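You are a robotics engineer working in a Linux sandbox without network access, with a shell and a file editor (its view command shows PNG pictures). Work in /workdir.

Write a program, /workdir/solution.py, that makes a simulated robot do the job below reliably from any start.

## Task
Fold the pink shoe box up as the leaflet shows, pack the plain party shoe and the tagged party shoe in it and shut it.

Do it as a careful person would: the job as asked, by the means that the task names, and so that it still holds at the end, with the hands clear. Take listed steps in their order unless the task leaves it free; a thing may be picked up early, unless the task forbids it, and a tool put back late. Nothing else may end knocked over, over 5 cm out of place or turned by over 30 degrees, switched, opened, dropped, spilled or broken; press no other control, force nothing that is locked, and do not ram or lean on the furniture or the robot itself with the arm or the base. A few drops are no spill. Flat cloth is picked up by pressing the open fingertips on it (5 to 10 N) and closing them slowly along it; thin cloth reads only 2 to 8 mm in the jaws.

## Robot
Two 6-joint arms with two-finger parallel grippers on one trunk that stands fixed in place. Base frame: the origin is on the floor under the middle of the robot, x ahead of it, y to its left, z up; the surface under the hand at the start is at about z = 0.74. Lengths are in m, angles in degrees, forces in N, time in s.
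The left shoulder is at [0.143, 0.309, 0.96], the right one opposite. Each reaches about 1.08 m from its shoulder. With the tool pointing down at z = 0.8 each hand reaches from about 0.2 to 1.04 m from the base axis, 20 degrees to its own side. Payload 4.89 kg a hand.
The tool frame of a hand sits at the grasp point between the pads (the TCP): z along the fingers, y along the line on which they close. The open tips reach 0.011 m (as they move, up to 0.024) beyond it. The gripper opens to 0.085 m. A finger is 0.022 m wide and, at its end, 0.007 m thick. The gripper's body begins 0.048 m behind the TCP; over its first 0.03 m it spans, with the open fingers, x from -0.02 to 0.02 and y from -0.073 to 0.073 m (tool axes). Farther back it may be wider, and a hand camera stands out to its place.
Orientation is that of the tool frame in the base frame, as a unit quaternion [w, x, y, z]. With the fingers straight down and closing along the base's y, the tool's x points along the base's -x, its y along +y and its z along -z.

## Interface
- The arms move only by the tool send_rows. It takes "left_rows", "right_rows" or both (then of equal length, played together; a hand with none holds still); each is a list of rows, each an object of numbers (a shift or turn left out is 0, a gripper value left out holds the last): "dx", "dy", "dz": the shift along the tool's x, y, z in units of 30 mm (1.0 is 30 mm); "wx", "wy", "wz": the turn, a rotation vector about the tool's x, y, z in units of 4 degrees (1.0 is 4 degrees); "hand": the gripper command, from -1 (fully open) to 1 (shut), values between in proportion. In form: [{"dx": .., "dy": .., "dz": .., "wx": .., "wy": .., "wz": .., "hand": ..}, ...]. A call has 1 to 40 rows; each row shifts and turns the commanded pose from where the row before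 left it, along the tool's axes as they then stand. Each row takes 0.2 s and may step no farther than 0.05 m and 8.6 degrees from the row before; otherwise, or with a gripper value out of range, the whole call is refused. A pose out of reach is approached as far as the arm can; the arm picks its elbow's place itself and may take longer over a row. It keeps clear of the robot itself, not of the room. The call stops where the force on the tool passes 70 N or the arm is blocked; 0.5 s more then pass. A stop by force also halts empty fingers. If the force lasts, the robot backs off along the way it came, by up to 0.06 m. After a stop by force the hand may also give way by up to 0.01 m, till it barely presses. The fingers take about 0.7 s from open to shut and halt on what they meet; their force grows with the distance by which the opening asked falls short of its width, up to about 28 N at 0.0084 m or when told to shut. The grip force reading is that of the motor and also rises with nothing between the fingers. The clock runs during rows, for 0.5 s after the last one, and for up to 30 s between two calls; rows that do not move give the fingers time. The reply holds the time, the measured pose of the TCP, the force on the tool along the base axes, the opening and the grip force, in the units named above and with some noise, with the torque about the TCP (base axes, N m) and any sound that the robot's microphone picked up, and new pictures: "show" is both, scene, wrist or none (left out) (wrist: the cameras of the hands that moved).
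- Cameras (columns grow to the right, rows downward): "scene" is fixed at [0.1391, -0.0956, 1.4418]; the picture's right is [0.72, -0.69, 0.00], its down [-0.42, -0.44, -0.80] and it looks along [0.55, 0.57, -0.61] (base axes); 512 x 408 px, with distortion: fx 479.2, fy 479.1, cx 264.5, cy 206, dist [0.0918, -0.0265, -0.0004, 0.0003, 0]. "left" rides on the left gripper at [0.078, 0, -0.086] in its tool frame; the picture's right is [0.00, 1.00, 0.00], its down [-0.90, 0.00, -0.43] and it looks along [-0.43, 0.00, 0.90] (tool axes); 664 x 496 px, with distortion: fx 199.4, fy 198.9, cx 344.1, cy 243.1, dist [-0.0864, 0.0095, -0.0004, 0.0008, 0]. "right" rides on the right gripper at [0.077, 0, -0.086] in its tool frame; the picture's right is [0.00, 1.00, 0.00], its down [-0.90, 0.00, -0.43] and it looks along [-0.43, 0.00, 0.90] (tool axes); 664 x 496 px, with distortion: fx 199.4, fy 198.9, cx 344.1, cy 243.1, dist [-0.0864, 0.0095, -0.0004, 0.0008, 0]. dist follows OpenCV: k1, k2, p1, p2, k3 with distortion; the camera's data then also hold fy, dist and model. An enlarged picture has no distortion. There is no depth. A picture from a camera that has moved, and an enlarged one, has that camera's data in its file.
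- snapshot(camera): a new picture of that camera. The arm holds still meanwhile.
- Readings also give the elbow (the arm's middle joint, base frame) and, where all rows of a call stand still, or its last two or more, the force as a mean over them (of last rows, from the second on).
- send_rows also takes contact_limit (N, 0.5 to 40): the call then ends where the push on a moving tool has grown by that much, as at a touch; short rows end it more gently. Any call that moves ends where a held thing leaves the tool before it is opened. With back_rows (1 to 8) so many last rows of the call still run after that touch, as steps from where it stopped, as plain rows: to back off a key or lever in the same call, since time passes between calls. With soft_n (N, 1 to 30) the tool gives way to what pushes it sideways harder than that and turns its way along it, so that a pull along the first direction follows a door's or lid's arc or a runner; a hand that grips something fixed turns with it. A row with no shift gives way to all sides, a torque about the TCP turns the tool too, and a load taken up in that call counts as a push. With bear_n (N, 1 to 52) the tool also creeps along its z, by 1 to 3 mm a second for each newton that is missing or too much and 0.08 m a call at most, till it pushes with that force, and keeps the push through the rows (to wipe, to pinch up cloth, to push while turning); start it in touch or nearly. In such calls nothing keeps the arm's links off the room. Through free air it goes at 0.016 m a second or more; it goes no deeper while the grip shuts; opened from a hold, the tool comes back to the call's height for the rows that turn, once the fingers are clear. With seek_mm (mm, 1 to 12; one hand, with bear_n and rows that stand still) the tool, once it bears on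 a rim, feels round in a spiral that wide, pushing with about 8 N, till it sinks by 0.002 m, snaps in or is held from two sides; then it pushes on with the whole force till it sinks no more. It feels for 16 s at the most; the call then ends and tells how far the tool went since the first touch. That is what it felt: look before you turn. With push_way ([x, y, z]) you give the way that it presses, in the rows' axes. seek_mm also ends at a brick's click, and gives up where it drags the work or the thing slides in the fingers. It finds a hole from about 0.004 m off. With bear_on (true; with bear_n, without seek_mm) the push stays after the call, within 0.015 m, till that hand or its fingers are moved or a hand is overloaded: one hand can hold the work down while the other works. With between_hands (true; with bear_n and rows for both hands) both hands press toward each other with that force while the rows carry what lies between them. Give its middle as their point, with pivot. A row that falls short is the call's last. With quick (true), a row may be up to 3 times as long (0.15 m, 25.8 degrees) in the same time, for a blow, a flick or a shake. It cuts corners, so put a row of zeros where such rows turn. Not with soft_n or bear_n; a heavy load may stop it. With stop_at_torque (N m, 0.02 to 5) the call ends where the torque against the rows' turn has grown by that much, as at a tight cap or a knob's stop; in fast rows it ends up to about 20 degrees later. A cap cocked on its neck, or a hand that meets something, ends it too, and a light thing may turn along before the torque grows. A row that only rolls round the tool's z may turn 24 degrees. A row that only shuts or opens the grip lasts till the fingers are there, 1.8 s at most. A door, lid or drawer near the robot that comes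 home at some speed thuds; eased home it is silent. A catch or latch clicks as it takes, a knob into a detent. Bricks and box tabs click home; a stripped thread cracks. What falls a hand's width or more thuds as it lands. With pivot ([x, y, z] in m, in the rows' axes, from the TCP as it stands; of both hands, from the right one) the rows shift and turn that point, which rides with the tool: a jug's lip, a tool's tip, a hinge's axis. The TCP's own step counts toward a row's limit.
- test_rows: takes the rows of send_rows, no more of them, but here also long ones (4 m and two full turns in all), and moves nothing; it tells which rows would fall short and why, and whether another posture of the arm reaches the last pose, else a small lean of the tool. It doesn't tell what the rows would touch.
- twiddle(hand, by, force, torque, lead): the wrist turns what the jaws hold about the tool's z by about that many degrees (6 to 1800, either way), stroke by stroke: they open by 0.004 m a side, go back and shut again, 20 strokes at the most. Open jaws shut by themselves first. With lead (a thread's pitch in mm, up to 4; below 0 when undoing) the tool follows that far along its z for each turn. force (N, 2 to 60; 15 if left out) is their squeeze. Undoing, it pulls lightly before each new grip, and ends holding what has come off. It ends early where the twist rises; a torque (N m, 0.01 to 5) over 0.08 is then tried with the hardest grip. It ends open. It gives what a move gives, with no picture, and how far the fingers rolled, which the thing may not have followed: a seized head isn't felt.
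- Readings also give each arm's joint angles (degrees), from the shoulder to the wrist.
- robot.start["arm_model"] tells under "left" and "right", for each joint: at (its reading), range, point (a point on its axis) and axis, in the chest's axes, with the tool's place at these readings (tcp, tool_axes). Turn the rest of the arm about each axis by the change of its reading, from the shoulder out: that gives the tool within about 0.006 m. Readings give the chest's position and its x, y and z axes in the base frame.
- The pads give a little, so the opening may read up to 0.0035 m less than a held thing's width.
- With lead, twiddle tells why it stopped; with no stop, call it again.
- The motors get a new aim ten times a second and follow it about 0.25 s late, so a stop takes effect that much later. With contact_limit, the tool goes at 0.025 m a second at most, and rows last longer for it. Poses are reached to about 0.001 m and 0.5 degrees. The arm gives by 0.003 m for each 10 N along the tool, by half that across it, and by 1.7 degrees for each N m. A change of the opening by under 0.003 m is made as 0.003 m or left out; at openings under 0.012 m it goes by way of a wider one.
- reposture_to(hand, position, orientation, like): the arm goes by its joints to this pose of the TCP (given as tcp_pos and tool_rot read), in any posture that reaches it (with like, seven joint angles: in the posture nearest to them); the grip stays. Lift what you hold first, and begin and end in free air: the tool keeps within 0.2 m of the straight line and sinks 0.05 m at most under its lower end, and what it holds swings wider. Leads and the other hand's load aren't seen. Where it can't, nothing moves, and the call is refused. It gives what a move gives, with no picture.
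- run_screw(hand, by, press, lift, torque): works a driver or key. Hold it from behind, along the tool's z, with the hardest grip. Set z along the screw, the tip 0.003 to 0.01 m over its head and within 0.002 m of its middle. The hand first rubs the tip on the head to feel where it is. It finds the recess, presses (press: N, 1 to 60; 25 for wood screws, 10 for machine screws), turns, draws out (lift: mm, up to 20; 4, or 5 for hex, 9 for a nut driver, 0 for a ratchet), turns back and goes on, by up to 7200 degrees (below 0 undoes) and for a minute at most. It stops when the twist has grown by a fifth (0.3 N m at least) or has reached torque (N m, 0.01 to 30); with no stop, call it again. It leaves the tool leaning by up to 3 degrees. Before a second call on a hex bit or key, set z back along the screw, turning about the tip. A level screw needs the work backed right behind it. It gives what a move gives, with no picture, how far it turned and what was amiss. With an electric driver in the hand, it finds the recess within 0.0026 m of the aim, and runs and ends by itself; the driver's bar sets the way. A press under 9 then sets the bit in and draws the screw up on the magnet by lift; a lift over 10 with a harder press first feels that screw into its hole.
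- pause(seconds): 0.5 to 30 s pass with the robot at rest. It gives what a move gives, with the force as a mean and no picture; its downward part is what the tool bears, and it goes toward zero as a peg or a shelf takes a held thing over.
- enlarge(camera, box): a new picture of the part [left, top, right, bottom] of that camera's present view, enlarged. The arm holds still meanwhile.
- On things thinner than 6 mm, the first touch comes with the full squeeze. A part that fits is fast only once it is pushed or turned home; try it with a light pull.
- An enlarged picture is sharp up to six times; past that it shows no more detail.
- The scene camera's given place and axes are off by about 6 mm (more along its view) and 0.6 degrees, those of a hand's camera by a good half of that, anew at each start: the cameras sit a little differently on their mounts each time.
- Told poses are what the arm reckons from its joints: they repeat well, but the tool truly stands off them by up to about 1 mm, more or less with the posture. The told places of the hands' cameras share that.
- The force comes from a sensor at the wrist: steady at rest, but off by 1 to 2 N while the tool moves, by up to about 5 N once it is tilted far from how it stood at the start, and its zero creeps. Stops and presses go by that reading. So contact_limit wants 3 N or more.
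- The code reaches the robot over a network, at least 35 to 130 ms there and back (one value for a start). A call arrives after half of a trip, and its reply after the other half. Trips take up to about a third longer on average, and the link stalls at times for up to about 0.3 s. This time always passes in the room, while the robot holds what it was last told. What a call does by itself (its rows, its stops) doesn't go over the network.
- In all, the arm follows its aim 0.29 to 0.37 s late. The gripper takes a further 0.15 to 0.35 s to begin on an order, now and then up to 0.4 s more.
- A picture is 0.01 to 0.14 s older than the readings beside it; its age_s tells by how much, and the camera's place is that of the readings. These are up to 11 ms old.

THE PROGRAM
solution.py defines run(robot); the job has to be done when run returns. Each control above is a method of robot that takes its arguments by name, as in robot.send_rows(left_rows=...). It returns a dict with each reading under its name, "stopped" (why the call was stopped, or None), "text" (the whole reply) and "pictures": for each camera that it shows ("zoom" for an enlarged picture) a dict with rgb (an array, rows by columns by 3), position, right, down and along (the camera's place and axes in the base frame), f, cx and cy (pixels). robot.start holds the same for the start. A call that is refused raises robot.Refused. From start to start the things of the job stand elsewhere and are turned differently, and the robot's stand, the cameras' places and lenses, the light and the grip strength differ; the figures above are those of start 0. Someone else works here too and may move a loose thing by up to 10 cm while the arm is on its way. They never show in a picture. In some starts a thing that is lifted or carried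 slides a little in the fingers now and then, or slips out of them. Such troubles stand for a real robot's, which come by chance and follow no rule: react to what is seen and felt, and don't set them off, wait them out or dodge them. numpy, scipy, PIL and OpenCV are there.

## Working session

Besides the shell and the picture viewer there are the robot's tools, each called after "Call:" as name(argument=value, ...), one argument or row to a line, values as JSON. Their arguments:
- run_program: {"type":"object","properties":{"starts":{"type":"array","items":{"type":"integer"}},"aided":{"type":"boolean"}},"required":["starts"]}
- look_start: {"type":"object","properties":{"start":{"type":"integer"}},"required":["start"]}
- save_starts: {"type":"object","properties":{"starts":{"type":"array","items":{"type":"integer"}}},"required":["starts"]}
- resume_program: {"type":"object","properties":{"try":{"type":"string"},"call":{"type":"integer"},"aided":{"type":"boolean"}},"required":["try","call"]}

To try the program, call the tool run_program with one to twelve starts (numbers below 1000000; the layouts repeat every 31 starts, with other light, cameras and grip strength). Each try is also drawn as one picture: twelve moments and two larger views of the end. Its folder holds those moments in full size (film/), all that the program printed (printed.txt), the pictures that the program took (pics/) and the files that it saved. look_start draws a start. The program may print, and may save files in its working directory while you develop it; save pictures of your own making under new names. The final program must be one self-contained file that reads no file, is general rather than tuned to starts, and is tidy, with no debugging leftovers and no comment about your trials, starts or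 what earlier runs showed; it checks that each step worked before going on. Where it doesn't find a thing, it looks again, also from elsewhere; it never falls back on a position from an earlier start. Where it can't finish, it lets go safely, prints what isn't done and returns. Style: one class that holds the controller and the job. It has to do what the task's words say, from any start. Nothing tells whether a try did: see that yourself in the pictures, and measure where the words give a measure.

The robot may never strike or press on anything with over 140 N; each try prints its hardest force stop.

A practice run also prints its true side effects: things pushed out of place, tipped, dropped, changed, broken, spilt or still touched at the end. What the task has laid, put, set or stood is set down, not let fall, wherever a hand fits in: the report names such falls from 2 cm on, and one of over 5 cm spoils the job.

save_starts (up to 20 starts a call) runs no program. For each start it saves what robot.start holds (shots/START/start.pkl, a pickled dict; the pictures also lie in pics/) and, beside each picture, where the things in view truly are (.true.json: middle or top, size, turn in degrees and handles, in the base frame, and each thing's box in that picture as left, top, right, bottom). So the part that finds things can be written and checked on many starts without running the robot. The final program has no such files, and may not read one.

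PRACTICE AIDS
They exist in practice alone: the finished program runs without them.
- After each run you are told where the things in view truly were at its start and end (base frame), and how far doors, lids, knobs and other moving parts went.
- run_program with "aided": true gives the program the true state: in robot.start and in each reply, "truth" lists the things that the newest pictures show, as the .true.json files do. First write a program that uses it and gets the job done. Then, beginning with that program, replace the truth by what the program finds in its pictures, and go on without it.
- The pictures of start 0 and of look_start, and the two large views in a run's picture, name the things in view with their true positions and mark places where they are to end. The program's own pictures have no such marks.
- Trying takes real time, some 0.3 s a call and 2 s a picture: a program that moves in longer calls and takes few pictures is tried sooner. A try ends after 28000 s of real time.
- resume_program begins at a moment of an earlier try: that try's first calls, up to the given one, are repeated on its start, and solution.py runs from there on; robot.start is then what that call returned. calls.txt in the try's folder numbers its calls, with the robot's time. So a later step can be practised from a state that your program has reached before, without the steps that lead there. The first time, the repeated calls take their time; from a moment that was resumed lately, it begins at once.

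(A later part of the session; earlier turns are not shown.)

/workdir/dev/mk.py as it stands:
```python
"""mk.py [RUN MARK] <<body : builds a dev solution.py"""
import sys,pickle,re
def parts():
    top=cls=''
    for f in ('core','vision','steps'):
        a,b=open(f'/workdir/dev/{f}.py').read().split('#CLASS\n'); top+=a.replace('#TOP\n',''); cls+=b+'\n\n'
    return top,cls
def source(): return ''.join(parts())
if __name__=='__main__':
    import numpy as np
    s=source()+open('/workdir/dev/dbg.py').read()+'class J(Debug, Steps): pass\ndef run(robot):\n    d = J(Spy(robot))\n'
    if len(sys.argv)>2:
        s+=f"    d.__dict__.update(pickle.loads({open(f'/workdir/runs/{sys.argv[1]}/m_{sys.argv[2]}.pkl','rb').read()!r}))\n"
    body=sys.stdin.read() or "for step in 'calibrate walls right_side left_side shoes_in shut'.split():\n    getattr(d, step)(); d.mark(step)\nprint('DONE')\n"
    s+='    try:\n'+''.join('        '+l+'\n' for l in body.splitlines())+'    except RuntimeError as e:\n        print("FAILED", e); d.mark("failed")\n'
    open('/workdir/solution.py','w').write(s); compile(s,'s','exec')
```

Call:
run_program(
  starts=[21,22,23],
)

```text
start 21: the program ran to its end; ended at 794 s after 350 calls; force stops 0; side effects: none; picture: runs/108_start21/film.png
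truly, at the start (base frame, m): pink shoe box middle [0.682, -0.166, 0.741], turned -128.0 degrees; plain party shoe middle [0.994, -0.123, 0.76], turned -45.0 degrees; pink shoe box inside top [0.686, -0.168, 0.743], turned -128.0 degrees; tagged party shoe middle [0.669, -0.493, 0.76], turned -51.0 degrees; pink shoe box left front ear middle [0.687, 0.002, 0.741], turned to -0.0 degrees (shut 90.0, open 0.0); pink shoe box front wall middle [0.603, -0.104, 0.741], turned to 0.0 degrees (shut 90.0, open 0.0); pink shoe box left outer wall middle [0.768, -0.055, 0.741], turned to 0.0 degrees (shut 90.0, open 0.0); pink shoe box left wall top middle [0.79, -0.028, 0.741], turned to 0.0 degrees (shut 90.0, open 0.0); pink shoe box left inner wall middle [0.811, -0.001, 0.741], turned to 0.0 degrees (shut 90.0, open 0.0); pink shoe box right inner wall middle [0.554, -0.331, 0.741], turned to 0.0 degrees (shut 90.0, open 0.0); pink shoe box right wall top middle [0.575, -0.304, 0.741], turned to 0.0 degrees (shut 90.0, open 0.0); pink shoe box left back ear middle [0.844, -0.119, 0.741], turned to 0.0 degrees (shut 90.0, open 0.0); pink shoe box right outer wall middle [0.597, -0.277, 0.741], turned to 0.0 degrees (shut 90.0, open 0.0); pink shoe box right back ear middle [0.678, -0.334, 0.741], turned to 0.0 degrees (shut 90.0, open 0.0); pink shoe box right front ear middle [0.521, -0.213, 0.741], turned to -0.0 degrees (shut 90.0, open 0.0); pink shoe box back wall middle [0.762, -0.228, 0.741], turned to -0.0 degrees (shut 90.0, open 0.0)
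truly, at the end (base frame, m): pink shoe box right wall top middle [0.648, -0.213, 0.805], turned to 86.3 degrees (shut 90.0, open 0.0); pink shoe box left wall top middle [0.729, -0.019, 0.805], turned to 86.4 degrees (shut 90.0, open 0.0); pink shoe box right lid wing middle [0.65, -0.205, 0.779], turned to 88.7 degrees (shut 90.0, open 0.0); pink shoe box left lid wing middle [0.725, -0.025, 0.779], turned to 87.9 degrees (shut 90.0, open 0.0); pink shoe box right outer wall middle [0.646, -0.216, 0.773], turned to 89.6 degrees (shut 90.0, open 0.0); pink shoe box right inner wall middle [0.649, -0.209, 0.774], turned to 93.3 degrees (shut 90.0, open 0.0); pink shoe box left outer wall middle [0.73, -0.015, 0.773], turned to 89.6 degrees (shut 90.0, open 0.0); pink shoe box left inner wall middle [0.728, -0.022, 0.774], turned to 94.0 degrees (shut 90.0, open 0.0); pink shoe box lid middle [0.689, -0.116, 0.803], turned to 90.0 degrees (shut 90.0, open 0.0); pink shoe box tuck flap middle [0.627, -0.09, 0.774], turned to 89.6 degrees (shut 90.0, open 0.0); pink shoe box front wall middle [0.624, -0.089, 0.773], turned to 89.2 degrees (shut 90.0, open 0.0); pink shoe box back wall middle [0.751, -0.142, 0.773], turned to 91.2 degrees (shut 90.0, open 0.0)
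truly, parts that move: pink shoe box left front ear turns from 90 (shut) to 0 (open) degrees: -0 at the start, -48.5 to 158.8 on the way, 89.6 at the end; pink shoe box front wall turns from 90 (shut) to 0 (open) degrees: 0 at the start, 0 to 152 on the way, 89.2 at the end; pink shoe box left outer wall turns from 90 (shut) to 0 (open) degrees: 0 at the start, 0 to 90.5 on the way, 89.6 at the end; pink shoe box left wall top turns from 90 (shut) to 0 (open) degrees: 0 at the start, -0.8 to 91.6 on the way, 86.4 at the end; pink shoe box left inner wall turns from 90 (shut) to 0 (open) degrees: 0 at the start, 0 to 133.2 on the way, 94 at the end; pink shoe box right inner wall turns from 90 (shut) to 0 (open) degrees: 0 at the start, 0 to 126.2 on the way, 93.3 at the end; pink shoe box right wall top turns from 90 (shut) to 0 (open) degrees: 0 at the start, 0 to 90.6 on the way, 86.3 at the end; pink shoe box left back ear turns from 90 (shut) to 0 (open) degrees: 0 at the start, -61.7 to 157 on the way, 89.6 at the end
The box is folded, packed and shut.

start 22: the program ran to its end; ended at 742 s after 323 calls; force stops 0; side effects: none; picture: runs/108_start22/film.png
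truly, at the start (base frame, m): pink shoe box middle [0.641, -0.012, 0.741], turned -116.0 degrees; plain party shoe middle [0.952, 0.031, 0.76], turned -40.0 degrees; pink shoe box inside top [0.644, -0.013, 0.743], turned -116.0 degrees; tagged party shoe middle [0.544, -0.31, 0.76], turned -61.0 degrees; pink shoe box right inner wall middle [0.55, -0.2, 0.741], turned to 0.0 degrees (shut 90.0, open 0.0); pink shoe box right back ear middle [0.671, -0.177, 0.741], turned to 0.0 degrees (shut 90.0, open 0.0); pink shoe box right wall top middle [0.565, -0.169, 0.741], turned to 0.0 degrees (shut 90.0, open 0.0); pink shoe box left front ear middle [0.611, 0.154, 0.741], turned to -0.0 degrees (shut 90.0, open 0.0); pink shoe box right outer wall middle [0.58, -0.138, 0.741], turned to 0.0 degrees (shut 90.0, open 0.0); pink shoe box right lid wing middle [0.77, -0.208, 0.741], turned to 0.0 degrees (shut 90.0, open 0.0); steel shank middle [0.486, -0.524, 0.779], turned 135.0 degrees; pink shoe box left wall top middle [0.717, 0.146, 0.741], turned to 0.0 degrees (shut 90.0, open 0.0); pink shoe box left outer wall middle [0.702, 0.115, 0.741], turned to 0.0 degrees (shut 90.0, open 0.0); pink shoe box left inner wall middle [0.732, 0.177, 0.741], turned to 0.0 degrees (shut 90.0, open 0.0); pink shoe box front wall middle [0.551, 0.032, 0.741], turned to 0.0 degrees (shut 90.0, open 0.0); leaflet middle [0.933, -0.329, 0.873], turned -133.0 degrees
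truly, at the end (base frame, m): pink shoe box middle [0.618, -0.032, 0.741], turned -115.0 degrees; pink shoe box right wall top middle [0.574, -0.127, 0.805], turned to 86.9 degrees (shut 90.0, open 0.0); pink shoe box left wall top middle [0.662, 0.063, 0.805], turned to 85.8 degrees (shut 90.0, open 0.0); pink shoe box right lid wing middle [0.576, -0.12, 0.779], turned to 88.4 degrees (shut 90.0, open 0.0); pink shoe box left lid wing middle [0.659, 0.057, 0.779], turned to 87.9 degrees (shut 90.0, open 0.0); pink shoe box right outer wall middle [0.572, -0.13, 0.773], turned to 89.6 degrees (shut 90.0, open 0.0); pink shoe box right inner wall middle [0.575, -0.124, 0.774], turned to 93.0 degrees (shut 90.0, open 0.0); pink shoe box left outer wall middle [0.664, 0.066, 0.773], turned to 89.6 degrees (shut 90.0, open 0.0); pink shoe box left inner wall middle [0.661, 0.06, 0.774], turned to 94.6 degrees (shut 90.0, open 0.0); pink shoe box lid middle [0.618, -0.032, 0.803], turned to 90.4 degrees (shut 90.0, open 0.0); pink shoe box tuck flap middle [0.558, -0.004, 0.773], turned to 89.2 degrees (shut 90.0, open 0.0); pink shoe box front wall middle [0.555, -0.003, 0.773], turned to 89.2 degrees (shut 90.0, open 0.0); pink shoe box back wall middle [0.68, -0.061, 0.773], turned to 91.1 degrees (shut 90.0, open 0.0); steel shank middle [0.486, -0.524, 0.779], turned 135.0 degrees
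truly, parts that move: pink shoe box right inner wall turns from 90 (shut) to 0 (open) degrees: 0 at the start, 0 to 123.8 on the way, 93 at the end; pink shoe box right back ear turns from 90 (shut) to 0 (open) degrees: 0 at the start, -60.3 to 153 on the way, 89.6 at the end; pink shoe box right wall top turns from 90 (shut) to 0 (open) degrees: 0 at the start, 0 to 91.3 on the way, 86.9 at the end; pink shoe box left front ear turns from 90 (shut) to 0 (open) degrees: -0 at the start, -54.3 to 158.8 on the way, 89.6 at the end; pink shoe box right outer wall turns from 90 (shut) to 0 (open) degrees: 0 at the start, -0.1 to 90.5 on the way, 89.6 at the end; pink shoe box right lid wing turns from 90 (shut) to 0 (open) degrees: 0 at the start, -0.7 to 94 on the way, 88.4 at the end; pink shoe box left wall top turns from 90 (shut) to 0 (open) degrees: 0 at the start, -0.7 to 90.3 on the way, 85.8 at the end; pink shoe box left outer wall turns from 90 (shut) to 0 (open) degrees: 0 at the start, -0.1 to 90.6 on the way, 89.6 at the end
The box is folded, packed and shut.

start 23: the program ran to its end; ended at 763 s after 328 calls; force stops 0; side effects: none; picture: runs/108_start23/film.png
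truly, at the start (base frame, m): pink shoe box middle [0.607, -0.049, 0.741], turned -131.0 degrees; plain party shoe middle [0.951, -0.077, 0.76], turned -49.0 degrees; pink shoe box inside top [0.61, -0.051, 0.743], turned -131.0 degrees; tagged party shoe middle [0.625, -0.38, 0.76], turned -27.0 degrees; pink shoe box left front ear middle [0.622, 0.119, 0.741], turned to -0.0 degrees (shut 90.0, open 0.0); pink shoe box left wall top middle [0.722, 0.083, 0.741], turned to 0.0 degrees (shut 90.0, open 0.0); pink shoe box left inner wall middle [0.745, 0.109, 0.741], turned to 0.0 degrees (shut 90.0, open 0.0); pink shoe box left outer wall middle [0.699, 0.057, 0.741], turned to 0.0 degrees (shut 90.0, open 0.0); pink shoe box front wall middle [0.532, 0.017, 0.741], turned to 0.0 degrees (shut 90.0, open 0.0); steel shank middle [0.486, -0.595, 0.779], turned 135.0 degrees; pink shoe box left back ear middle [0.771, -0.011, 0.741], turned to 0.0 degrees (shut 90.0, open 0.0); leaflet middle [0.896, -0.443, 0.873], turned -134.0 degrees; leather sole middle [0.403, -0.623, 0.782], turned 135.0 degrees; sole rest middle [0.421, -0.605, 0.77], turned 135.0 degrees; pink shoe box right lid wing middle [0.68, -0.272, 0.741], turned to 0.0 degrees (shut 90.0, open 0.0); pink shoe box back wall middle [0.683, -0.115, 0.741], turned to -0.0 degrees (shut 90.0, open 0.0)
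truly, at the end (base frame, m): pink shoe box right wall top middle [0.579, -0.131, 0.805], turned to 86.2 degrees (shut 90.0, open 0.0); pink shoe box left wall top middle [0.658, 0.064, 0.805], turned to 87.0 degrees (shut 90.0, open 0.0); pink shoe box right lid wing middle [0.581, -0.124, 0.779], turned to 88.0 degrees (shut 90.0, open 0.0); pink shoe box left lid wing middle [0.654, 0.057, 0.779], turned to 87.9 degrees (shut 90.0, open 0.0); pink shoe box right outer wall middle [0.578, -0.135, 0.773], turned to 89.6 degrees (shut 90.0, open 0.0); pink shoe box right inner wall middle [0.58, -0.128, 0.774], turned to 94.1 degrees (shut 90.0, open 0.0); pink shoe box left outer wall middle [0.659, 0.067, 0.773], turned to 89.6 degrees (shut 90.0, open 0.0); pink shoe box left inner wall middle [0.657, 0.061, 0.774], turned to 93.3 degrees (shut 90.0, open 0.0); pink shoe box lid middle [0.619, -0.034, 0.803], turned to 90.2 degrees (shut 90.0, open 0.0); pink shoe box tuck flap middle [0.557, -0.009, 0.773], turned to 89.4 degrees (shut 90.0, open 0.0); pink shoe box front wall middle [0.554, -0.008, 0.773], turned to 89.1 degrees (shut 90.0, open 0.0); pink shoe box back wall middle [0.682, -0.059, 0.773], turned to 91.2 degrees (shut 90.0, open 0.0)
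truly, parts that move: pink shoe box left front ear turns from 90 (shut) to 0 (open) degrees: -0 at the start, -50.1 to 160.2 on the way, 89.6 at the end; pink shoe box left wall top turns from 90 (shut) to 0 (open) degrees: 0 at the start, -0.7 to 91.6 on the way, 87 at the end; pink shoe box left inner wall turns from 90 (shut) to 0 (open) degrees: 0 at the start, 0 to 132.4 on the way, 93.3 at the end; pink shoe box left outer wall turns from 90 (shut) to 0 (open) degrees: 0 at the start, -0.1 to 90.5 on the way, 89.6 at the end; pink shoe box front wall turns from 90 (shut) to 0 (open) degrees: 0 at the start, 0 to 152.4 on the way, 89.1 at the end; pink shoe box left back ear turns from 90 (shut) to 0 (open) degrees: 0 at the start, -66.7 to 156.3 on the way, 89.6 at the end; pink shoe box right lid wing turns from 90 (shut) to 0 (open) degrees: 0 at the start, -0.3 to 94.4 on the way, 88 at the end; pink shoe box back wall turns from 90 (shut) to 0 (open) degrees: -0 at the start, -0.3 to 158.5 on the way, 91.2 at the end
The box is folded, packed and shut.
```

View /workdir/runs/108_start21/film.png

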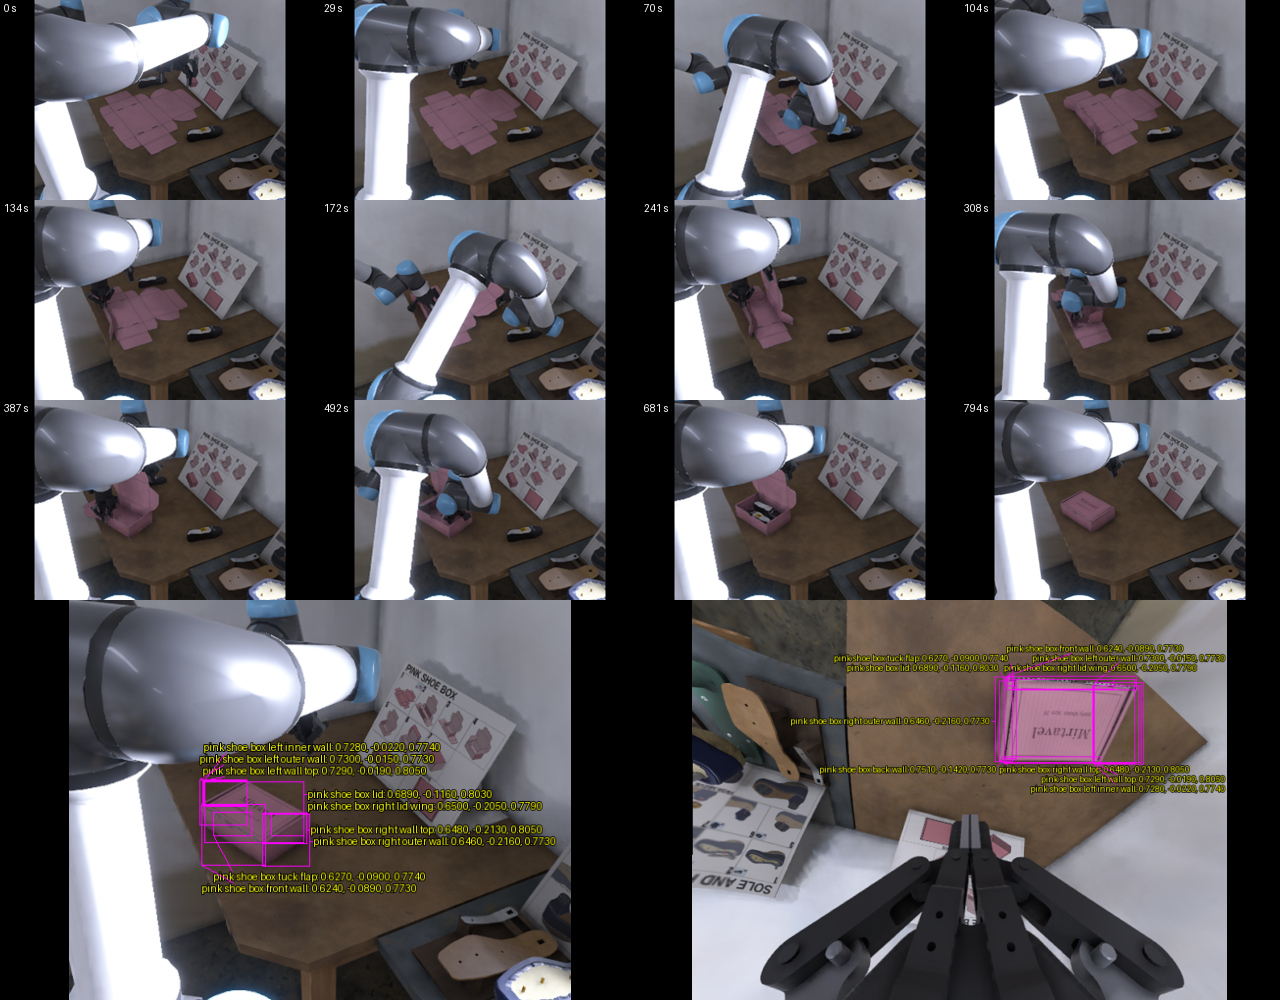

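Call:
run_program(
  starts=[24,25,26,27],
)

```text
start 24: the program ran to its end; ended at 113 s after 70 calls; force stops 0; side effects: none; picture: runs/109_start24/film.png
truly, at the start (base frame, m): pink shoe box middle [0.374, 0.472, 0.741], turned -79.0 degrees; plain party shoe middle [0.635, 0.69, 0.76], turned -22.0 degrees; pink shoe box inside top [0.378, 0.473, 0.743], turned -79.0 degrees; tagged party shoe middle [0.616, 0.164, 0.76], turned -41.0 degrees; pink shoe box back wall middle [0.473, 0.492, 0.741], turned to -0.0 degrees (shut 90.0, open 0.0); pink shoe box left outer wall middle [0.346, 0.61, 0.741], turned to 0.0 degrees (shut 90.0, open 0.0); pink shoe box left back ear middle [0.445, 0.625, 0.741], turned to 0.0 degrees (shut 90.0, open 0.0); leather sole middle [0.625, -0.105, 0.782], turned 180.0 degrees; pink shoe box left wall top middle [0.34, 0.644, 0.741], turned to 0.0 degrees (shut 90.0, open 0.0); steel shank middle [0.665, -0.027, 0.779], turned 180.0 degrees; pink shoe box left inner wall middle [0.333, 0.677, 0.741], turned to 0.0 degrees (shut 90.0, open 0.0); pink shoe box front wall middle [0.276, 0.453, 0.741], turned to 0.0 degrees (shut 90.0, open 0.0); pink shoe box left front ear middle [0.25, 0.586, 0.741], turned to -0.0 degrees (shut 90.0, open 0.0); pink shoe box left lid wing middle [0.548, 0.63, 0.741], turned to 0.0 degrees (shut 90.0, open 0.0); pink shoe box lid middle [0.57, 0.512, 0.741], turned to -0.0 degrees (shut 90.0, open 0.0); sole rest middle [0.625, -0.08, 0.77], turned -180.0 degrees
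truly, at the end (base frame, m): pink shoe box middle [0.375, 0.47, 0.741], turned -79.0 degrees; plain party shoe middle [0.635, 0.69, 0.76], turned -22.0 degrees; pink shoe box inside top [0.379, 0.471, 0.743], turned -79.0 degrees; tagged party shoe middle [0.616, 0.164, 0.76], turned -41.0 degrees; pink shoe box left inner wall middle [0.333, 0.675, 0.742], turned to 0.0 degrees (shut 90.0, open 0.0); pink shoe box right wall top middle [0.409, 0.299, 0.742], turned to -0.0 degrees (shut 90.0, open 0.0); pink shoe box left wall top middle [0.34, 0.642, 0.742], turned to 0.0 degrees (shut 90.0, open 0.0); pink shoe box right outer wall middle [0.402, 0.333, 0.742], turned to 0.0 degrees (shut 90.0, open 0.0); pink shoe box right inner wall middle [0.416, 0.265, 0.742], turned to -0.0 degrees (shut 90.0, open 0.0); pink shoe box left outer wall middle [0.347, 0.607, 0.742], turned to 0.0 degrees (shut 90.0, open 0.0); pink shoe box right back ear middle [0.499, 0.356, 0.742], turned to 0.2 degrees (shut 90.0, open 0.0); pink shoe box left back ear middle [0.445, 0.623, 0.742], turned to 0.0 degrees (shut 90.0, open 0.0); pink shoe box right front ear middle [0.304, 0.317, 0.742], turned to 0.1 degrees (shut 90.0, open 0.0); pink shoe box left front ear middle [0.25, 0.584, 0.742], turned to -0.0 degrees (shut 90.0, open 0.0); pink shoe box back wall middle [0.473, 0.49, 0.742], turned to 0.0 degrees (shut 90.0, open 0.0); pink shoe box right lid wing middle [0.596, 0.392, 0.742], turned to 0.0 degrees (shut 90.0, open 0.0)
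truly, parts that move: pink shoe box back wall turns from 90 (shut) to 0 (open) degrees: -0 at the start, -0 to -0 on the way, 0 at the end; pink shoe box left outer wall turns from 90 (shut) to 0 (open) degrees: 0 at the start, 0 to 0.1 on the way, 0 at the end; pink shoe box left back ear turns from 90 (shut) to 0 (open) degrees: 0 at the start, 0 to 0 on the way, 0 at the end; pink shoe box left wall top turns from 90 (shut) to 0 (open) degrees: 0 at the start, 0 to 0 on the way, 0 at the end; pink shoe box left inner wall turns from 90 (shut) to 0 (open) degrees: 0 at the start, 0 to 0 on the way, 0 at the end; pink shoe box front wall turns from 90 (shut) to 0 (open) degrees: 0 at the start, 0 to 0.1 on the way, 0.1 at the end; pink shoe box left front ear turns from 90 (shut) to 0 (open) degrees: -0 at the start, -0 to -0 on the way, -0 at the end; pink shoe box left lid wing turns from 90 (shut) to 0 (open) degrees: 0 at the start, 0 to 0 on the way, -0 at the end
Stopped: the front wall does not stand. Not done: the front and back walls, the right wall, the left wall, packing the shoes, shutting the lid.

start 25: the program ran to its end; ended at 636 s after 286 calls; force stops 0; side effects: none; picture: runs/109_start25/film.png
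truly, at the start (base frame, m): pink shoe box middle [0.64, 0.016, 0.741], turned -122.0 degrees; plain party shoe middle [0.904, 0.117, 0.76], turned -75.0 degrees; pink shoe box inside top [0.643, 0.013, 0.743], turned -122.0 degrees; tagged party shoe middle [0.595, -0.338, 0.76], turned -53.0 degrees; pink shoe box left front ear middle [0.629, 0.184, 0.741], turned to -0.0 degrees (shut 90.0, open 0.0); pink shoe box front wall middle [0.555, 0.069, 0.741], turned to 0.0 degrees (shut 90.0, open 0.0); pink shoe box left outer wall middle [0.715, 0.134, 0.741], turned to 0.0 degrees (shut 90.0, open 0.0); pink shoe box left wall top middle [0.733, 0.163, 0.741], turned to 0.0 degrees (shut 90.0, open 0.0); steel shank middle [0.486, -0.524, 0.779], turned 135.0 degrees; pink shoe box left inner wall middle [0.752, 0.192, 0.741], turned to 0.0 degrees (shut 90.0, open 0.0); pink shoe box right inner wall middle [0.528, -0.161, 0.741], turned to 0.0 degrees (shut 90.0, open 0.0); pink shoe box right back ear middle [0.651, -0.153, 0.741], turned to 0.0 degrees (shut 90.0, open 0.0); pink shoe box right wall top middle [0.546, -0.132, 0.741], turned to 0.0 degrees (shut 90.0, open 0.0); pink shoe box right lid wing middle [0.745, -0.194, 0.741], turned to 0.0 degrees (shut 90.0, open 0.0); pink shoe box right outer wall middle [0.565, -0.103, 0.741], turned to 0.0 degrees (shut 90.0, open 0.0); leather sole middle [0.403, -0.552, 0.782], turned 135.0 degrees
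truly, at the end (base frame, m): pink shoe box middle [0.62, 0.001, 0.741], turned -132.0 degrees; plain party shoe middle [0.995, 0.155, 0.76], turned -77.0 degrees; pink shoe box inside top [0.623, -0.001, 0.743], turned -132.0 degrees; tagged party shoe middle [0.595, -0.338, 0.76], turned -53.0 degrees; pink shoe box right lid wing middle [0.592, -0.135, 0.874], turned to 0.7 degrees (shut 90.0, open 0.0); pink shoe box tuck flap middle [0.673, -0.046, 0.967], turned to 0.9 degrees (shut 90.0, open 0.0); pink shoe box left lid wing middle [0.753, 0.044, 0.874], turned to 0.7 degrees (shut 90.0, open 0.0); pink shoe box right wall top middle [0.55, -0.077, 0.804], turned to 90.9 degrees (shut 90.0, open 0.0); pink shoe box left wall top middle [0.69, 0.08, 0.805], turned to 90.4 degrees (shut 90.0, open 0.0); pink shoe box lid middle [0.672, -0.046, 0.872], turned to -0.1 degrees (shut 90.0, open 0.0); pink shoe box right outer wall middle [0.548, -0.08, 0.773], turned to 89.6 degrees (shut 90.0, open 0.0); pink shoe box left front ear middle [0.662, 0.105, 0.772], turned to 89.6 degrees (shut 90.0, open 0.0); pink shoe box right inner wall middle [0.552, -0.074, 0.773], turned to 88.4 degrees (shut 90.0, open 0.0); pink shoe box left outer wall middle [0.692, 0.082, 0.773], turned to 89.6 degrees (shut 90.0, open 0.0); pink shoe box left inner wall middle [0.688, 0.077, 0.773], turned to 89.0 degrees (shut 90.0, open 0.0); pink shoe box front wall middle [0.569, 0.047, 0.773], turned to 90.1 degrees (shut 90.0, open 0.0)
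truly, parts that move: pink shoe box left front ear turns from 90 (shut) to 0 (open) degrees: -0 at the start, -49.7 to 159.6 on the way, 89.6 at the end; pink shoe box front wall turns from 90 (shut) to 0 (open) degrees: 0 at the start, 0 to 152.3 on the way, 90.1 at the end; pink shoe box left outer wall turns from 90 (shut) to 0 (open) degrees: 0 at the start, 0 to 90.5 on the way, 89.6 at the end; pink shoe box left wall top turns from 90 (shut) to 0 (open) degrees: 0 at the start, -0.8 to 91.5 on the way, 90.4 at the end; pink shoe box left inner wall turns from 90 (shut) to 0 (open) degrees: 0 at the start, 0 to 132.5 on the way, 89 at the end; pink shoe box right inner wall turns from 90 (shut) to 0 (open) degrees: 0 at the start, 0 to 123.8 on the way, 88.4 at the end; pink shoe box right back ear turns from 90 (shut) to 0 (open) degrees: 0 at the start, -61.8 to 154.3 on the way, 89.6 at the end; pink shoe box right wall top turns from 90 (shut) to 0 (open) degrees: 0 at the start, 0 to 92.6 on the way, 90.9 at the end
Stopped: a shoe is not in the box. Not done: packing the shoes, shutting the lid.

start 26: the program ran to its end; ended at 752 s after 312 calls; force stops 0; side effects: none; picture: runs/109_start26/film.png
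truly, at the start (base frame, m): pink shoe box middle [0.691, 0.025, 0.741], turned -169.0 degrees; plain party shoe middle [0.985, 0.082, 0.76], turned -78.0 degrees; pink shoe box inside top [0.692, 0.021, 0.743], turned -169.0 degrees; tagged party shoe middle [0.621, -0.328, 0.76], turned -58.0 degrees; pink shoe box front wall middle [0.673, 0.124, 0.741], turned to 0.0 degrees (shut 90.0, open 0.0); pink shoe box right lid wing middle [0.61, -0.195, 0.741], turned to 0.0 degrees (shut 90.0, open 0.0); pink shoe box left front ear middle [0.807, 0.148, 0.741], turned to -0.0 degrees (shut 90.0, open 0.0); steel shank middle [0.557, -0.524, 0.779], turned 135.0 degrees; leather sole middle [0.473, -0.552, 0.782], turned 135.0 degrees; pink shoe box right front ear middle [0.539, 0.098, 0.741], turned to -0.0 degrees (shut 90.0, open 0.0); sole rest middle [0.491, -0.534, 0.77], turned 135.0 degrees; pink shoe box tuck flap middle [0.746, -0.264, 0.741], turned to -0.0 degrees (shut 90.0, open 0.0); pink shoe box right back ear middle [0.576, -0.097, 0.741], turned to 0.0 degrees (shut 90.0, open 0.0); pink shoe box left outer wall middle [0.829, 0.051, 0.741], turned to 0.0 degrees (shut 90.0, open 0.0); pink shoe box lid middle [0.728, -0.171, 0.741], turned to -0.0 degrees (shut 90.0, open 0.0); pink shoe box left wall top middle [0.863, 0.058, 0.741], turned to 0.0 degrees (shut 90.0, open 0.0)
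truly, at the end (base frame, m): pink shoe box right wall top middle [0.576, -0.129, 0.805], turned to 85.6 degrees (shut 90.0, open 0.0); pink shoe box left wall top middle [0.662, 0.063, 0.805], turned to 85.6 degrees (shut 90.0, open 0.0); pink shoe box right lid wing middle [0.578, -0.122, 0.78], turned to 88.9 degrees (shut 90.0, open 0.0); pink shoe box left lid wing middle [0.658, 0.056, 0.78], turned to 87.9 degrees (shut 90.0, open 0.0); pink shoe box right outer wall middle [0.574, -0.132, 0.773], turned to 89.6 degrees (shut 90.0, open 0.0); pink shoe box right inner wall middle [0.577, -0.126, 0.774], turned to 93.8 degrees (shut 90.0, open 0.0); pink shoe box left outer wall middle [0.663, 0.066, 0.773], turned to 89.6 degrees (shut 90.0, open 0.0); pink shoe box left inner wall middle [0.661, 0.06, 0.774], turned to 94.8 degrees (shut 90.0, open 0.0); pink shoe box lid middle [0.619, -0.034, 0.803], turned to 90.0 degrees (shut 90.0, open 0.0); pink shoe box tuck flap middle [0.558, -0.006, 0.774], turned to 89.6 degrees (shut 90.0, open 0.0); pink shoe box front wall middle [0.556, -0.005, 0.773], turned to 89.2 degrees (shut 90.0, open 0.0); pink shoe box back wall middle [0.681, -0.061, 0.773], turned to 91.1 degrees (shut 90.0, open 0.0); steel shank middle [0.557, -0.524, 0.779], turned 135.0 degrees; leather sole middle [0.473, -0.552, 0.782], turned 135.0 degrees
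truly, parts that move: pink shoe box front wall turns from 90 (shut) to 0 (open) degrees: 0 at the start, 0 to 152.5 on the way, 89.2 at the end; pink shoe box right lid wing turns from 90 (shut) to 0 (open) degrees: 0 at the start, 0 to 95.2 on the way, 88.9 at the end; pink shoe box left front ear turns from 90 (shut) to 0 (open) degrees: -0 at the start, -50.5 to 159.3 on the way, 89.6 at the end; pink shoe box right front ear turns from 90 (shut) to 0 (open) degrees: -0 at the start, -50.5 to 156.7 on the way, 89.6 at the end; pink shoe box tuck flap turns from 90 (shut) to 0 (open) degrees: -0 at the start, -1.4 to 116.7 on the way, 89.6 at the end; pink shoe box right back ear turns from 90 (shut) to 0 (open) degrees: 0 at the start, -60.5 to 152.8 on the way, 89.6 at the end; pink shoe box left outer wall turns from 90 (shut) to 0 (open) degrees: 0 at the start, 0 to 90.5 on the way, 89.6 at the end; pink shoe box lid turns from 90 (shut) to 0 (open) degrees: -0 at the start, -3.5 to 90 on the way, 90 at the end
The box is folded, packed and shut.

start 27: the program ran to its end; ended at 766 s after 322 calls; force stops 0; side effects: none; picture: runs/109_start27/film.png
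truly, at the start (base frame, m): pink shoe box middle [0.696, 0.103, 0.741], turned -147.0 degrees; plain party shoe middle [0.988, 0.101, 0.76], turned -72.0 degrees; pink shoe box inside top [0.698, 0.099, 0.743], turned -147.0 degrees; tagged party shoe middle [0.662, -0.257, 0.76], turned -12.0 degrees; pink shoe box front wall middle [0.642, 0.187, 0.741], turned to 0.0 degrees (shut 90.0, open 0.0); pink shoe box right back ear middle [0.635, -0.054, 0.741], turned to 0.0 degrees (shut 90.0, open 0.0); pink shoe box right inner wall middle [0.52, -0.01, 0.741], turned to 0.0 degrees (shut 90.0, open 0.0); pink shoe box right lid wing middle [0.703, -0.132, 0.741], turned to 0.0 degrees (shut 90.0, open 0.0); pink shoe box right wall top middle [0.549, 0.008, 0.741], turned to 0.0 degrees (shut 90.0, open 0.0); pink shoe box right front ear middle [0.528, 0.113, 0.741], turned to -0.0 degrees (shut 90.0, open 0.0); steel shank middle [0.557, -0.454, 0.779], turned 135.0 degrees; pink shoe box right outer wall middle [0.578, 0.027, 0.741], turned to 0.0 degrees (shut 90.0, open 0.0); leather sole middle [0.473, -0.481, 0.782], turned 135.0 degrees; pink shoe box left front ear middle [0.757, 0.26, 0.741], turned to -0.0 degrees (shut 90.0, open 0.0); sole rest middle [0.491, -0.463, 0.77], turned 135.0 degrees; pink shoe box lid middle [0.804, -0.065, 0.741], turned to -0.0 degrees (shut 90.0, open 0.0)
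truly, at the end (base frame, m): pink shoe box middle [0.621, -0.034, 0.741], turned -113.0 degrees; pink shoe box right wall top middle [0.579, -0.131, 0.805], turned to 82.3 degrees (shut 90.0, open 0.0); pink shoe box left wall top middle [0.663, 0.063, 0.805], turned to 85.8 degrees (shut 90.0, open 0.0); pink shoe box right lid wing middle [0.581, -0.123, 0.78], turned to 89.0 degrees (shut 90.0, open 0.0); pink shoe box left lid wing middle [0.659, 0.056, 0.78], turned to 87.9 degrees (shut 90.0, open 0.0); pink shoe box right outer wall middle [0.578, -0.134, 0.773], turned to 89.6 degrees (shut 90.0, open 0.0); pink shoe box right inner wall middle [0.581, -0.127, 0.774], turned to 97.0 degrees (shut 90.0, open 0.0); pink shoe box left outer wall middle [0.664, 0.066, 0.773], turned to 89.6 degrees (shut 90.0, open 0.0); pink shoe box left inner wall middle [0.661, 0.06, 0.774], turned to 94.6 degrees (shut 90.0, open 0.0); pink shoe box lid middle [0.621, -0.034, 0.804], turned to 89.6 degrees (shut 90.0, open 0.0); pink shoe box tuck flap middle [0.56, -0.008, 0.774], turned to 90.0 degrees (shut 90.0, open 0.0); pink shoe box front wall middle [0.557, -0.006, 0.773], turned to 89.1 degrees (shut 90.0, open 0.0); pink shoe box back wall middle [0.684, -0.061, 0.773], turned to 91.2 degrees (shut 90.0, open 0.0); steel shank middle [0.557, -0.454, 0.779], turned 135.0 degrees; leather sole middle [0.473, -0.481, 0.782], turned 135.0 degrees; sole rest middle [0.491, -0.463, 0.77], turned 135.0 degrees
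truly, parts that move: pink shoe box front wall turns from 90 (shut) to 0 (open) degrees: 0 at the start, 0 to 154.2 on the way, 89.1 at the end; pink shoe box right back ear turns from 90 (shut) to 0 (open) degrees: 0 at the start, -60.4 to 153.6 on the way, 89.6 at the end; pink shoe box right inner wall turns from 90 (shut) to 0 (open) degrees: 0 at the start, 0 to 125 on the way, 97 at the end; pink shoe box right lid wing turns from 90 (shut) to 0 (open) degrees: 0 at the start, -0.1 to 95.6 on the way, 89 at the end; pink shoe box right wall top turns from 90 (shut) to 0 (open) degrees: 0 at the start, 0 to 85.9 on the way, 82.3 at the end; pink shoe box right front ear turns from 90 (shut) to 0 (open) degrees: -0 at the start, -56.1 to 158.3 on the way, 89.6 at the end; pink shoe box right outer wall turns from 90 (shut) to 0 (open) degrees: 0 at the start, 0 to 90.6 on the way, 89.6 at the end; pink shoe box left front ear turns from 90 (shut) to 0 (open) degrees: -0 at the start, -56.1 to 160.5 on the way, 89.6 at the end
The box is folded, packed and shut.
```

```bash
cd /workdir; ls runs/109_start27; sed -n 18,45p runs/109_start24/calls.txt | cut -c1-220; grep -n -i "click" runs/109_start27/* 2>/dev/null | cut -c1-200 | head
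```

```text
calls.txt
film
film.png
pics
printed.txt
solution.py
18 39.9 s send_rows
19 40.0 s snapshot
20 40.1 s snapshot
21 41.9 s send_rows
22 42.8 s send_rows
23 45.1 s send_rows
24 45.2 s snapshot
25 47.9 s send_rows
26 50.1 s send_rows
27 51.6 s send_rows
28 53.1 s send_rows
29 54.8 s send_rows
30 56.4 s send_rows
31 57.9 s send_rows
32 60.0 s send_rows
33 63.2 s send_rows
34 63.3 s snapshot
35 63.4 s snapshot
36 66.9 s send_rows
37 67.0 s snapshot
38 67.2 s snapshot
39 68.9 s send_rows
40 69.8 s send_rows
41 72.1 s send_rows
42 72.2 s snapshot
43 75.0 s send_rows
44 76.5 s send_rows
45 78.0 s send_rows
runs/109_start27/solution.py:167:        self.aim, self.clicks = {}, 0
runs/109_start27/solution.py:273:            self.clicks += self.now['text'].count('click')
runs/109_start27/solution.py:305:            self.clicks += self.now['text'].count('click')
runs/109_start27/solution.py:975:        """Stand a side wall up, roll it over the ears and press it down until its tabs click."""
runs/109_start27/solution.py:988:        self.clicks = 0
runs/109_start27/solution.py:993:            if self.clicks:
```

```bash
cd /workdir; python3 dev/mk.py </dev/null
```

```text
(no output)
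```

Call:
run_program(
  starts=[24,25,27],
  aided=true,
)

```text
start 24: the program ran to its end; ended at 114 s after 69 calls; force stops 0; side effects: none; picture: runs/110_start24/film.png
truly, at the start (base frame, m): pink shoe box middle [0.374, 0.472, 0.741], turned -79.0 degrees; plain party shoe middle [0.635, 0.69, 0.76], turned -22.0 degrees; pink shoe box inside top [0.378, 0.473, 0.743], turned -79.0 degrees; tagged party shoe middle [0.616, 0.164, 0.76], turned -41.0 degrees; pink shoe box back wall middle [0.473, 0.492, 0.741], turned to -0.0 degrees (shut 90.0, open 0.0); pink shoe box left outer wall middle [0.346, 0.61, 0.741], turned to 0.0 degrees (shut 90.0, open 0.0); pink shoe box left back ear middle [0.445, 0.625, 0.741], turned to 0.0 degrees (shut 90.0, open 0.0); leather sole middle [0.625, -0.105, 0.782], turned 180.0 degrees; pink shoe box left wall top middle [0.34, 0.644, 0.741], turned to 0.0 degrees (shut 90.0, open 0.0); steel shank middle [0.665, -0.027, 0.779], turned 180.0 degrees; pink shoe box left inner wall middle [0.333, 0.677, 0.741], turned to 0.0 degrees (shut 90.0, open 0.0); pink shoe box front wall middle [0.276, 0.453, 0.741], turned to 0.0 degrees (shut 90.0, open 0.0); pink shoe box left front ear middle [0.25, 0.586, 0.741], turned to -0.0 degrees (shut 90.0, open 0.0); pink shoe box left lid wing middle [0.548, 0.63, 0.741], turned to 0.0 degrees (shut 90.0, open 0.0); pink shoe box lid middle [0.57, 0.512, 0.741], turned to -0.0 degrees (shut 90.0, open 0.0); sole rest middle [0.625, -0.08, 0.77], turned -180.0 degrees
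truly, at the end (base frame, m): pink shoe box middle [0.375, 0.47, 0.741], turned -79.0 degrees; plain party shoe middle [0.635, 0.69, 0.76], turned -22.0 degrees; pink shoe box inside top [0.378, 0.471, 0.743], turned -79.0 degrees; tagged party shoe middle [0.616, 0.164, 0.76], turned -41.0 degrees; pink shoe box left inner wall middle [0.333, 0.675, 0.742], turned to -0.0 degrees (shut 90.0, open 0.0); pink shoe box right wall top middle [0.409, 0.299, 0.742], turned to -0.0 degrees (shut 90.0, open 0.0); pink shoe box left wall top middle [0.34, 0.641, 0.742], turned to -0.0 degrees (shut 90.0, open 0.0); pink shoe box right outer wall middle [0.402, 0.333, 0.742], turned to 0.0 degrees (shut 90.0, open 0.0); pink shoe box right inner wall middle [0.416, 0.265, 0.742], turned to -0.0 degrees (shut 90.0, open 0.0); pink shoe box left outer wall middle [0.347, 0.607, 0.742], turned to 0.1 degrees (shut 90.0, open 0.0); pink shoe box right back ear middle [0.499, 0.357, 0.742], turned to 0.2 degrees (shut 90.0, open 0.0); pink shoe box left back ear middle [0.445, 0.623, 0.742], turned to 0.0 degrees (shut 90.0, open 0.0); pink shoe box right front ear middle [0.304, 0.317, 0.742], turned to 0.1 degrees (shut 90.0, open 0.0); pink shoe box left front ear middle [0.25, 0.584, 0.742], turned to -0.0 degrees (shut 90.0, open 0.0); pink shoe box back wall middle [0.473, 0.49, 0.742], turned to 0.0 degrees (shut 90.0, open 0.0); pink shoe box left lid wing middle [0.548, 0.628, 0.742], turned to 0.0 degrees (shut 90.0, open 0.0)
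truly, parts that move: pink shoe box back wall turns from 90 (shut) to 0 (open) degrees: -0 at the start, -0 to -0 on the way, 0 at the end; pink shoe box left outer wall turns from 90 (shut) to 0 (open) degrees: 0 at the start, 0 to 0.1 on the way, 0.1 at the end; pink shoe box left back ear turns from 90 (shut) to 0 (open) degrees: 0 at the start, 0 to 0 on the way, 0 at the end; pink shoe box left wall top turns from 90 (shut) to 0 (open) degrees: 0 at the start, 0 to 0 on the way, -0 at the end; pink shoe box left inner wall turns from 90 (shut) to 0 (open) degrees: 0 at the start, 0 to 0 on the way, -0 at the end; pink shoe box front wall turns from 90 (shut) to 0 (open) degrees: 0 at the start, 0 to 0.1 on the way, 0.1 at the end; pink shoe box left front ear turns from 90 (shut) to 0 (open) degrees: -0 at the start, -0 to -0 on the way, -0 at the end; pink shoe box left lid wing turns from 90 (shut) to 0 (open) degrees: 0 at the start, 0 to 0 on the way, 0 at the end
[26] HALTED |l [-152 89 46] F[-0 0 -0] w0.0 |r [50 20 3] F[-7 -7 40] w0.0 ## left hand out of reach, approached as far as the arm can: row 3 (row 3: the arm would meet the robot's body; short by 0.007
[35] RETRY the front wall does not stand
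[43] HALTED |l [ 50 -20 3] F[-8 -1 38] w0.0 |r [ -60 -139 189] F[ 0 1 -0] w0.0 ## right hand out of reach, approached as far as the arm can: row 5 (row 5: the arm would meet the other arm; short by 0.
[52] RETRY the front wall does not stand
[60] HALTED |l [ 50 -20 3] F[-5 -4 39] w0.0 |r [ -62 -143 188] F[-0 0 0] w0.0 ## right hand out of reach, approached as far as the arm can: row 5 (row 5: the arm would meet the other arm; short by 0.0
[69] RETRY the front wall does not stand
FAILED the front wall does not stand

start 25: the program ran to its end; ended at 747 s after 309 calls; force stops 0; side effects: none; picture: runs/110_start25/film.png
truly, at the start (base frame, m): pink shoe box middle [0.64, 0.016, 0.741], turned -122.0 degrees; plain party shoe middle [0.904, 0.117, 0.76], turned -75.0 degrees; pink shoe box inside top [0.643, 0.013, 0.743], turned -122.0 degrees; tagged party shoe middle [0.595, -0.338, 0.76], turned -53.0 degrees; pink shoe box left front ear middle [0.629, 0.184, 0.741], turned to -0.0 degrees (shut 90.0, open 0.0); pink shoe box front wall middle [0.555, 0.069, 0.741], turned to 0.0 degrees (shut 90.0, open 0.0); pink shoe box left outer wall middle [0.715, 0.134, 0.741], turned to 0.0 degrees (shut 90.0, open 0.0); pink shoe box left wall top middle [0.733, 0.163, 0.741], turned to 0.0 degrees (shut 90.0, open 0.0); steel shank middle [0.486, -0.524, 0.779], turned 135.0 degrees; pink shoe box left inner wall middle [0.752, 0.192, 0.741], turned to 0.0 degrees (shut 90.0, open 0.0); pink shoe box right inner wall middle [0.528, -0.161, 0.741], turned to 0.0 degrees (shut 90.0, open 0.0); pink shoe box right back ear middle [0.651, -0.153, 0.741], turned to 0.0 degrees (shut 90.0, open 0.0); pink shoe box right wall top middle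 [0.546, -0.132, 0.741], turned to 0.0 degrees (shut 90.0, open 0.0); pink shoe box right lid wing middle [0.745, -0.194, 0.741], turned to 0.0 degrees (shut 90.0, open 0.0); pink shoe box right outer wall middle [0.565, -0.103, 0.741], turned to 0.0 degrees (shut 90.0, open 0.0); leather sole middle [0.403, -0.552, 0.782], turned 135.0 degrees
truly, at the end (base frame, m): pink shoe box right wall top middle [0.578, -0.135, 0.805], turned to 87.0 degrees (shut 90.0, open 0.0); pink shoe box left wall top middle [0.664, 0.057, 0.805], turned to 85.1 degrees (shut 90.0, open 0.0); pink shoe box right lid wing middle [0.58, -0.127, 0.78], turned to 88.7 degrees (shut 90.0, open 0.0); pink shoe box left lid wing middle [0.66, 0.051, 0.78], turned to 87.9 degrees (shut 90.0, open 0.0); pink shoe box right outer wall middle [0.576, -0.138, 0.773], turned to 89.6 degrees (shut 90.0, open 0.0); pink shoe box right inner wall middle [0.579, -0.131, 0.774], turned to 92.6 degrees (shut 90.0, open 0.0); pink shoe box left outer wall middle [0.666, 0.06, 0.773], turned to 89.6 degrees (shut 90.0, open 0.0); pink shoe box left inner wall middle [0.663, 0.054, 0.774], turned to 95.3 degrees (shut 90.0, open 0.0); pink shoe box lid middle [0.621, -0.039, 0.803], turned to 89.9 degrees (shut 90.0, open 0.0); pink shoe box tuck flap middle [0.56, -0.012, 0.774], turned to 89.7 degrees (shut 90.0, open 0.0); pink shoe box front wall middle [0.558, -0.01, 0.773], turned to 89.1 degrees (shut 90.0, open 0.0); pink shoe box back wall middle [0.683, -0.067, 0.773], turned to 91.2 degrees (shut 90.0, open 0.0); steel shank middle [0.486, -0.524, 0.779], turned 135.0 degrees
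truly, parts that move: pink shoe box left front ear turns from 90 (shut) to 0 (open) degrees: -0 at the start, -51.6 to 160 on the way, 89.6 at the end; pink shoe box front wall turns from 90 (shut) to 0 (open) degrees: 0 at the start, 0 to 152.9 on the way, 89.1 at the end; pink shoe box left outer wall turns from 90 (shut) to 0 (open) degrees: 0 at the start, -0.1 to 90.5 on the way, 89.6 at the end; pink shoe box left wall top turns from 90 (shut) to 0 (open) degrees: 0 at the start, -0.8 to 89.6 on the way, 85.1 at the end; pink shoe box left inner wall turns from 90 (shut) to 0 (open) degrees: 0 at the start, 0 to 133 on the way, 95.3 at the end; pink shoe box right inner wall turns from 90 (shut) to 0 (open) degrees: 0 at the start, 0 to 126.4 on the way, 92.6 at the end; pink shoe box right back ear turns from 90 (shut) to 0 (open) degrees: 0 at the start, -61 to 153.5 on the way, 89.6 at the end; pink shoe box right wall top turns from 90 (shut) to 0 (open) degrees: 0 at the start, 0 to 90.8 on the way, 87 at the end
DONE

start 27: the program ran to its end; ended at 779 s after 321 calls; force stops 0; side effects: none; picture: runs/110_start27/film.png
truly, at the start (base frame, m): pink shoe box middle [0.696, 0.103, 0.741], turned -147.0 degrees; plain party shoe middle [0.988, 0.101, 0.76], turned -72.0 degrees; pink shoe box inside top [0.698, 0.099, 0.743], turned -147.0 degrees; tagged party shoe middle [0.662, -0.257, 0.76], turned -12.0 degrees; pink shoe box front wall middle [0.642, 0.187, 0.741], turned to 0.0 degrees (shut 90.0, open 0.0); pink shoe box right back ear middle [0.635, -0.054, 0.741], turned to 0.0 degrees (shut 90.0, open 0.0); pink shoe box right inner wall middle [0.52, -0.01, 0.741], turned to 0.0 degrees (shut 90.0, open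 0.0); pink shoe box right lid wing middle [0.703, -0.132, 0.741], turned to 0.0 degrees (shut 90.0, open 0.0); pink shoe box right wall top middle [0.549, 0.008, 0.741], turned to 0.0 degrees (shut 90.0, open 0.0); pink shoe box right front ear middle [0.528, 0.113, 0.741], turned to -0.0 degrees (shut 90.0, open 0.0); steel shank middle [0.557, -0.454, 0.779], turned 135.0 degrees; pink shoe box right outer wall middle [0.578, 0.027, 0.741], turned to 0.0 degrees (shut 90.0, open 0.0); leather sole middle [0.473, -0.481, 0.782], turned 135.0 degrees; pink shoe box left front ear middle [0.757, 0.26, 0.741], turned to -0.0 degrees (shut 90.0, open 0.0); sole rest middle [0.491, -0.463, 0.77], turned 135.0 degrees; pink shoe box lid middle [0.804, -0.065, 0.741], turned to -0.0 degrees (shut 90.0, open 0.0)
truly, at the end (base frame, m): pink shoe box right wall top middle [0.577, -0.127, 0.805], turned to 82.4 degrees (shut 90.0, open 0.0); pink shoe box left wall top middle [0.663, 0.064, 0.805], turned to 85.9 degrees (shut 90.0, open 0.0); pink shoe box right lid wing middle [0.579, -0.12, 0.779], turned to 88.5 degrees (shut 90.0, open 0.0); pink shoe box left lid wing middle [0.659, 0.058, 0.779], turned to 87.9 degrees (shut 90.0, open 0.0); pink shoe box right outer wall middle [0.575, -0.13, 0.773], turned to 89.6 degrees (shut 90.0, open 0.0); pink shoe box right inner wall middle [0.578, -0.124, 0.774], turned to 97.3 degrees (shut 90.0, open 0.0); pink shoe box left outer wall middle [0.665, 0.068, 0.773], turned to 89.6 degrees (shut 90.0, open 0.0); pink shoe box left inner wall middle [0.662, 0.062, 0.774], turned to 94.5 degrees (shut 90.0, open 0.0); pink shoe box lid middle [0.62, -0.031, 0.803], turned to 90.0 degrees (shut 90.0, open 0.0); pink shoe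 box tuck flap middle [0.559, -0.004, 0.773], turned to 89.6 degrees (shut 90.0, open 0.0); pink shoe box front wall middle [0.557, -0.003, 0.773], turned to 89.1 degrees (shut 90.0, open 0.0); pink shoe box back wall middle [0.682, -0.059, 0.773], turned to 91.2 degrees (shut 90.0, open 0.0); steel shank middle [0.557, -0.454, 0.779], turned 135.0 degrees; leather sole middle [0.473, -0.481, 0.782], turned 135.0 degrees; sole rest middle [0.491, -0.463, 0.77], turned 135.0 degrees
truly, parts that move: pink shoe box front wall turns from 90 (shut) to 0 (open) degrees: 0 at the start, 0 to 153 on the way, 89.1 at the end; pink shoe box right back ear turns from 90 (shut) to 0 (open) degrees: 0 at the start, -67.8 to 154.5 on the way, 89.6 at the end; pink shoe box right inner wall turns from 90 (shut) to 0 (open) degrees: 0 at the start, 0 to 130.5 on the way, 97.3 at the end; pink shoe box right lid wing turns from 90 (shut) to 0 (open) degrees: 0 at the start, -0.8 to 94.5 on the way, 88.5 at the end; pink shoe box right wall top turns from 90 (shut) to 0 (open) degrees: 0 at the start, 0 to 86.7 on the way, 82.4 at the end; pink shoe box right front ear turns from 90 (shut) to 0 (open) degrees: -0 at the start, -52.2 to 157.1 on the way, 89.6 at the end; pink shoe box right outer wall turns from 90 (shut) to 0 (open) degrees: 0 at the start, -0.1 to 90.5 on the way, 89.6 at the end; pink shoe box left front ear turns from 90 (shut) to 0 (open) degrees: -0 at the start, -52.2 to 160.3 on the way, 89.6 at the end
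[228] down |l [-4 4 25] F[ 2 -0 2] w44.9 STOP in row 10 (left hand): the force on the tool changed by as much as was asked; the commanded pose now lies on the row's line, as far along as the tool got
DONE
```

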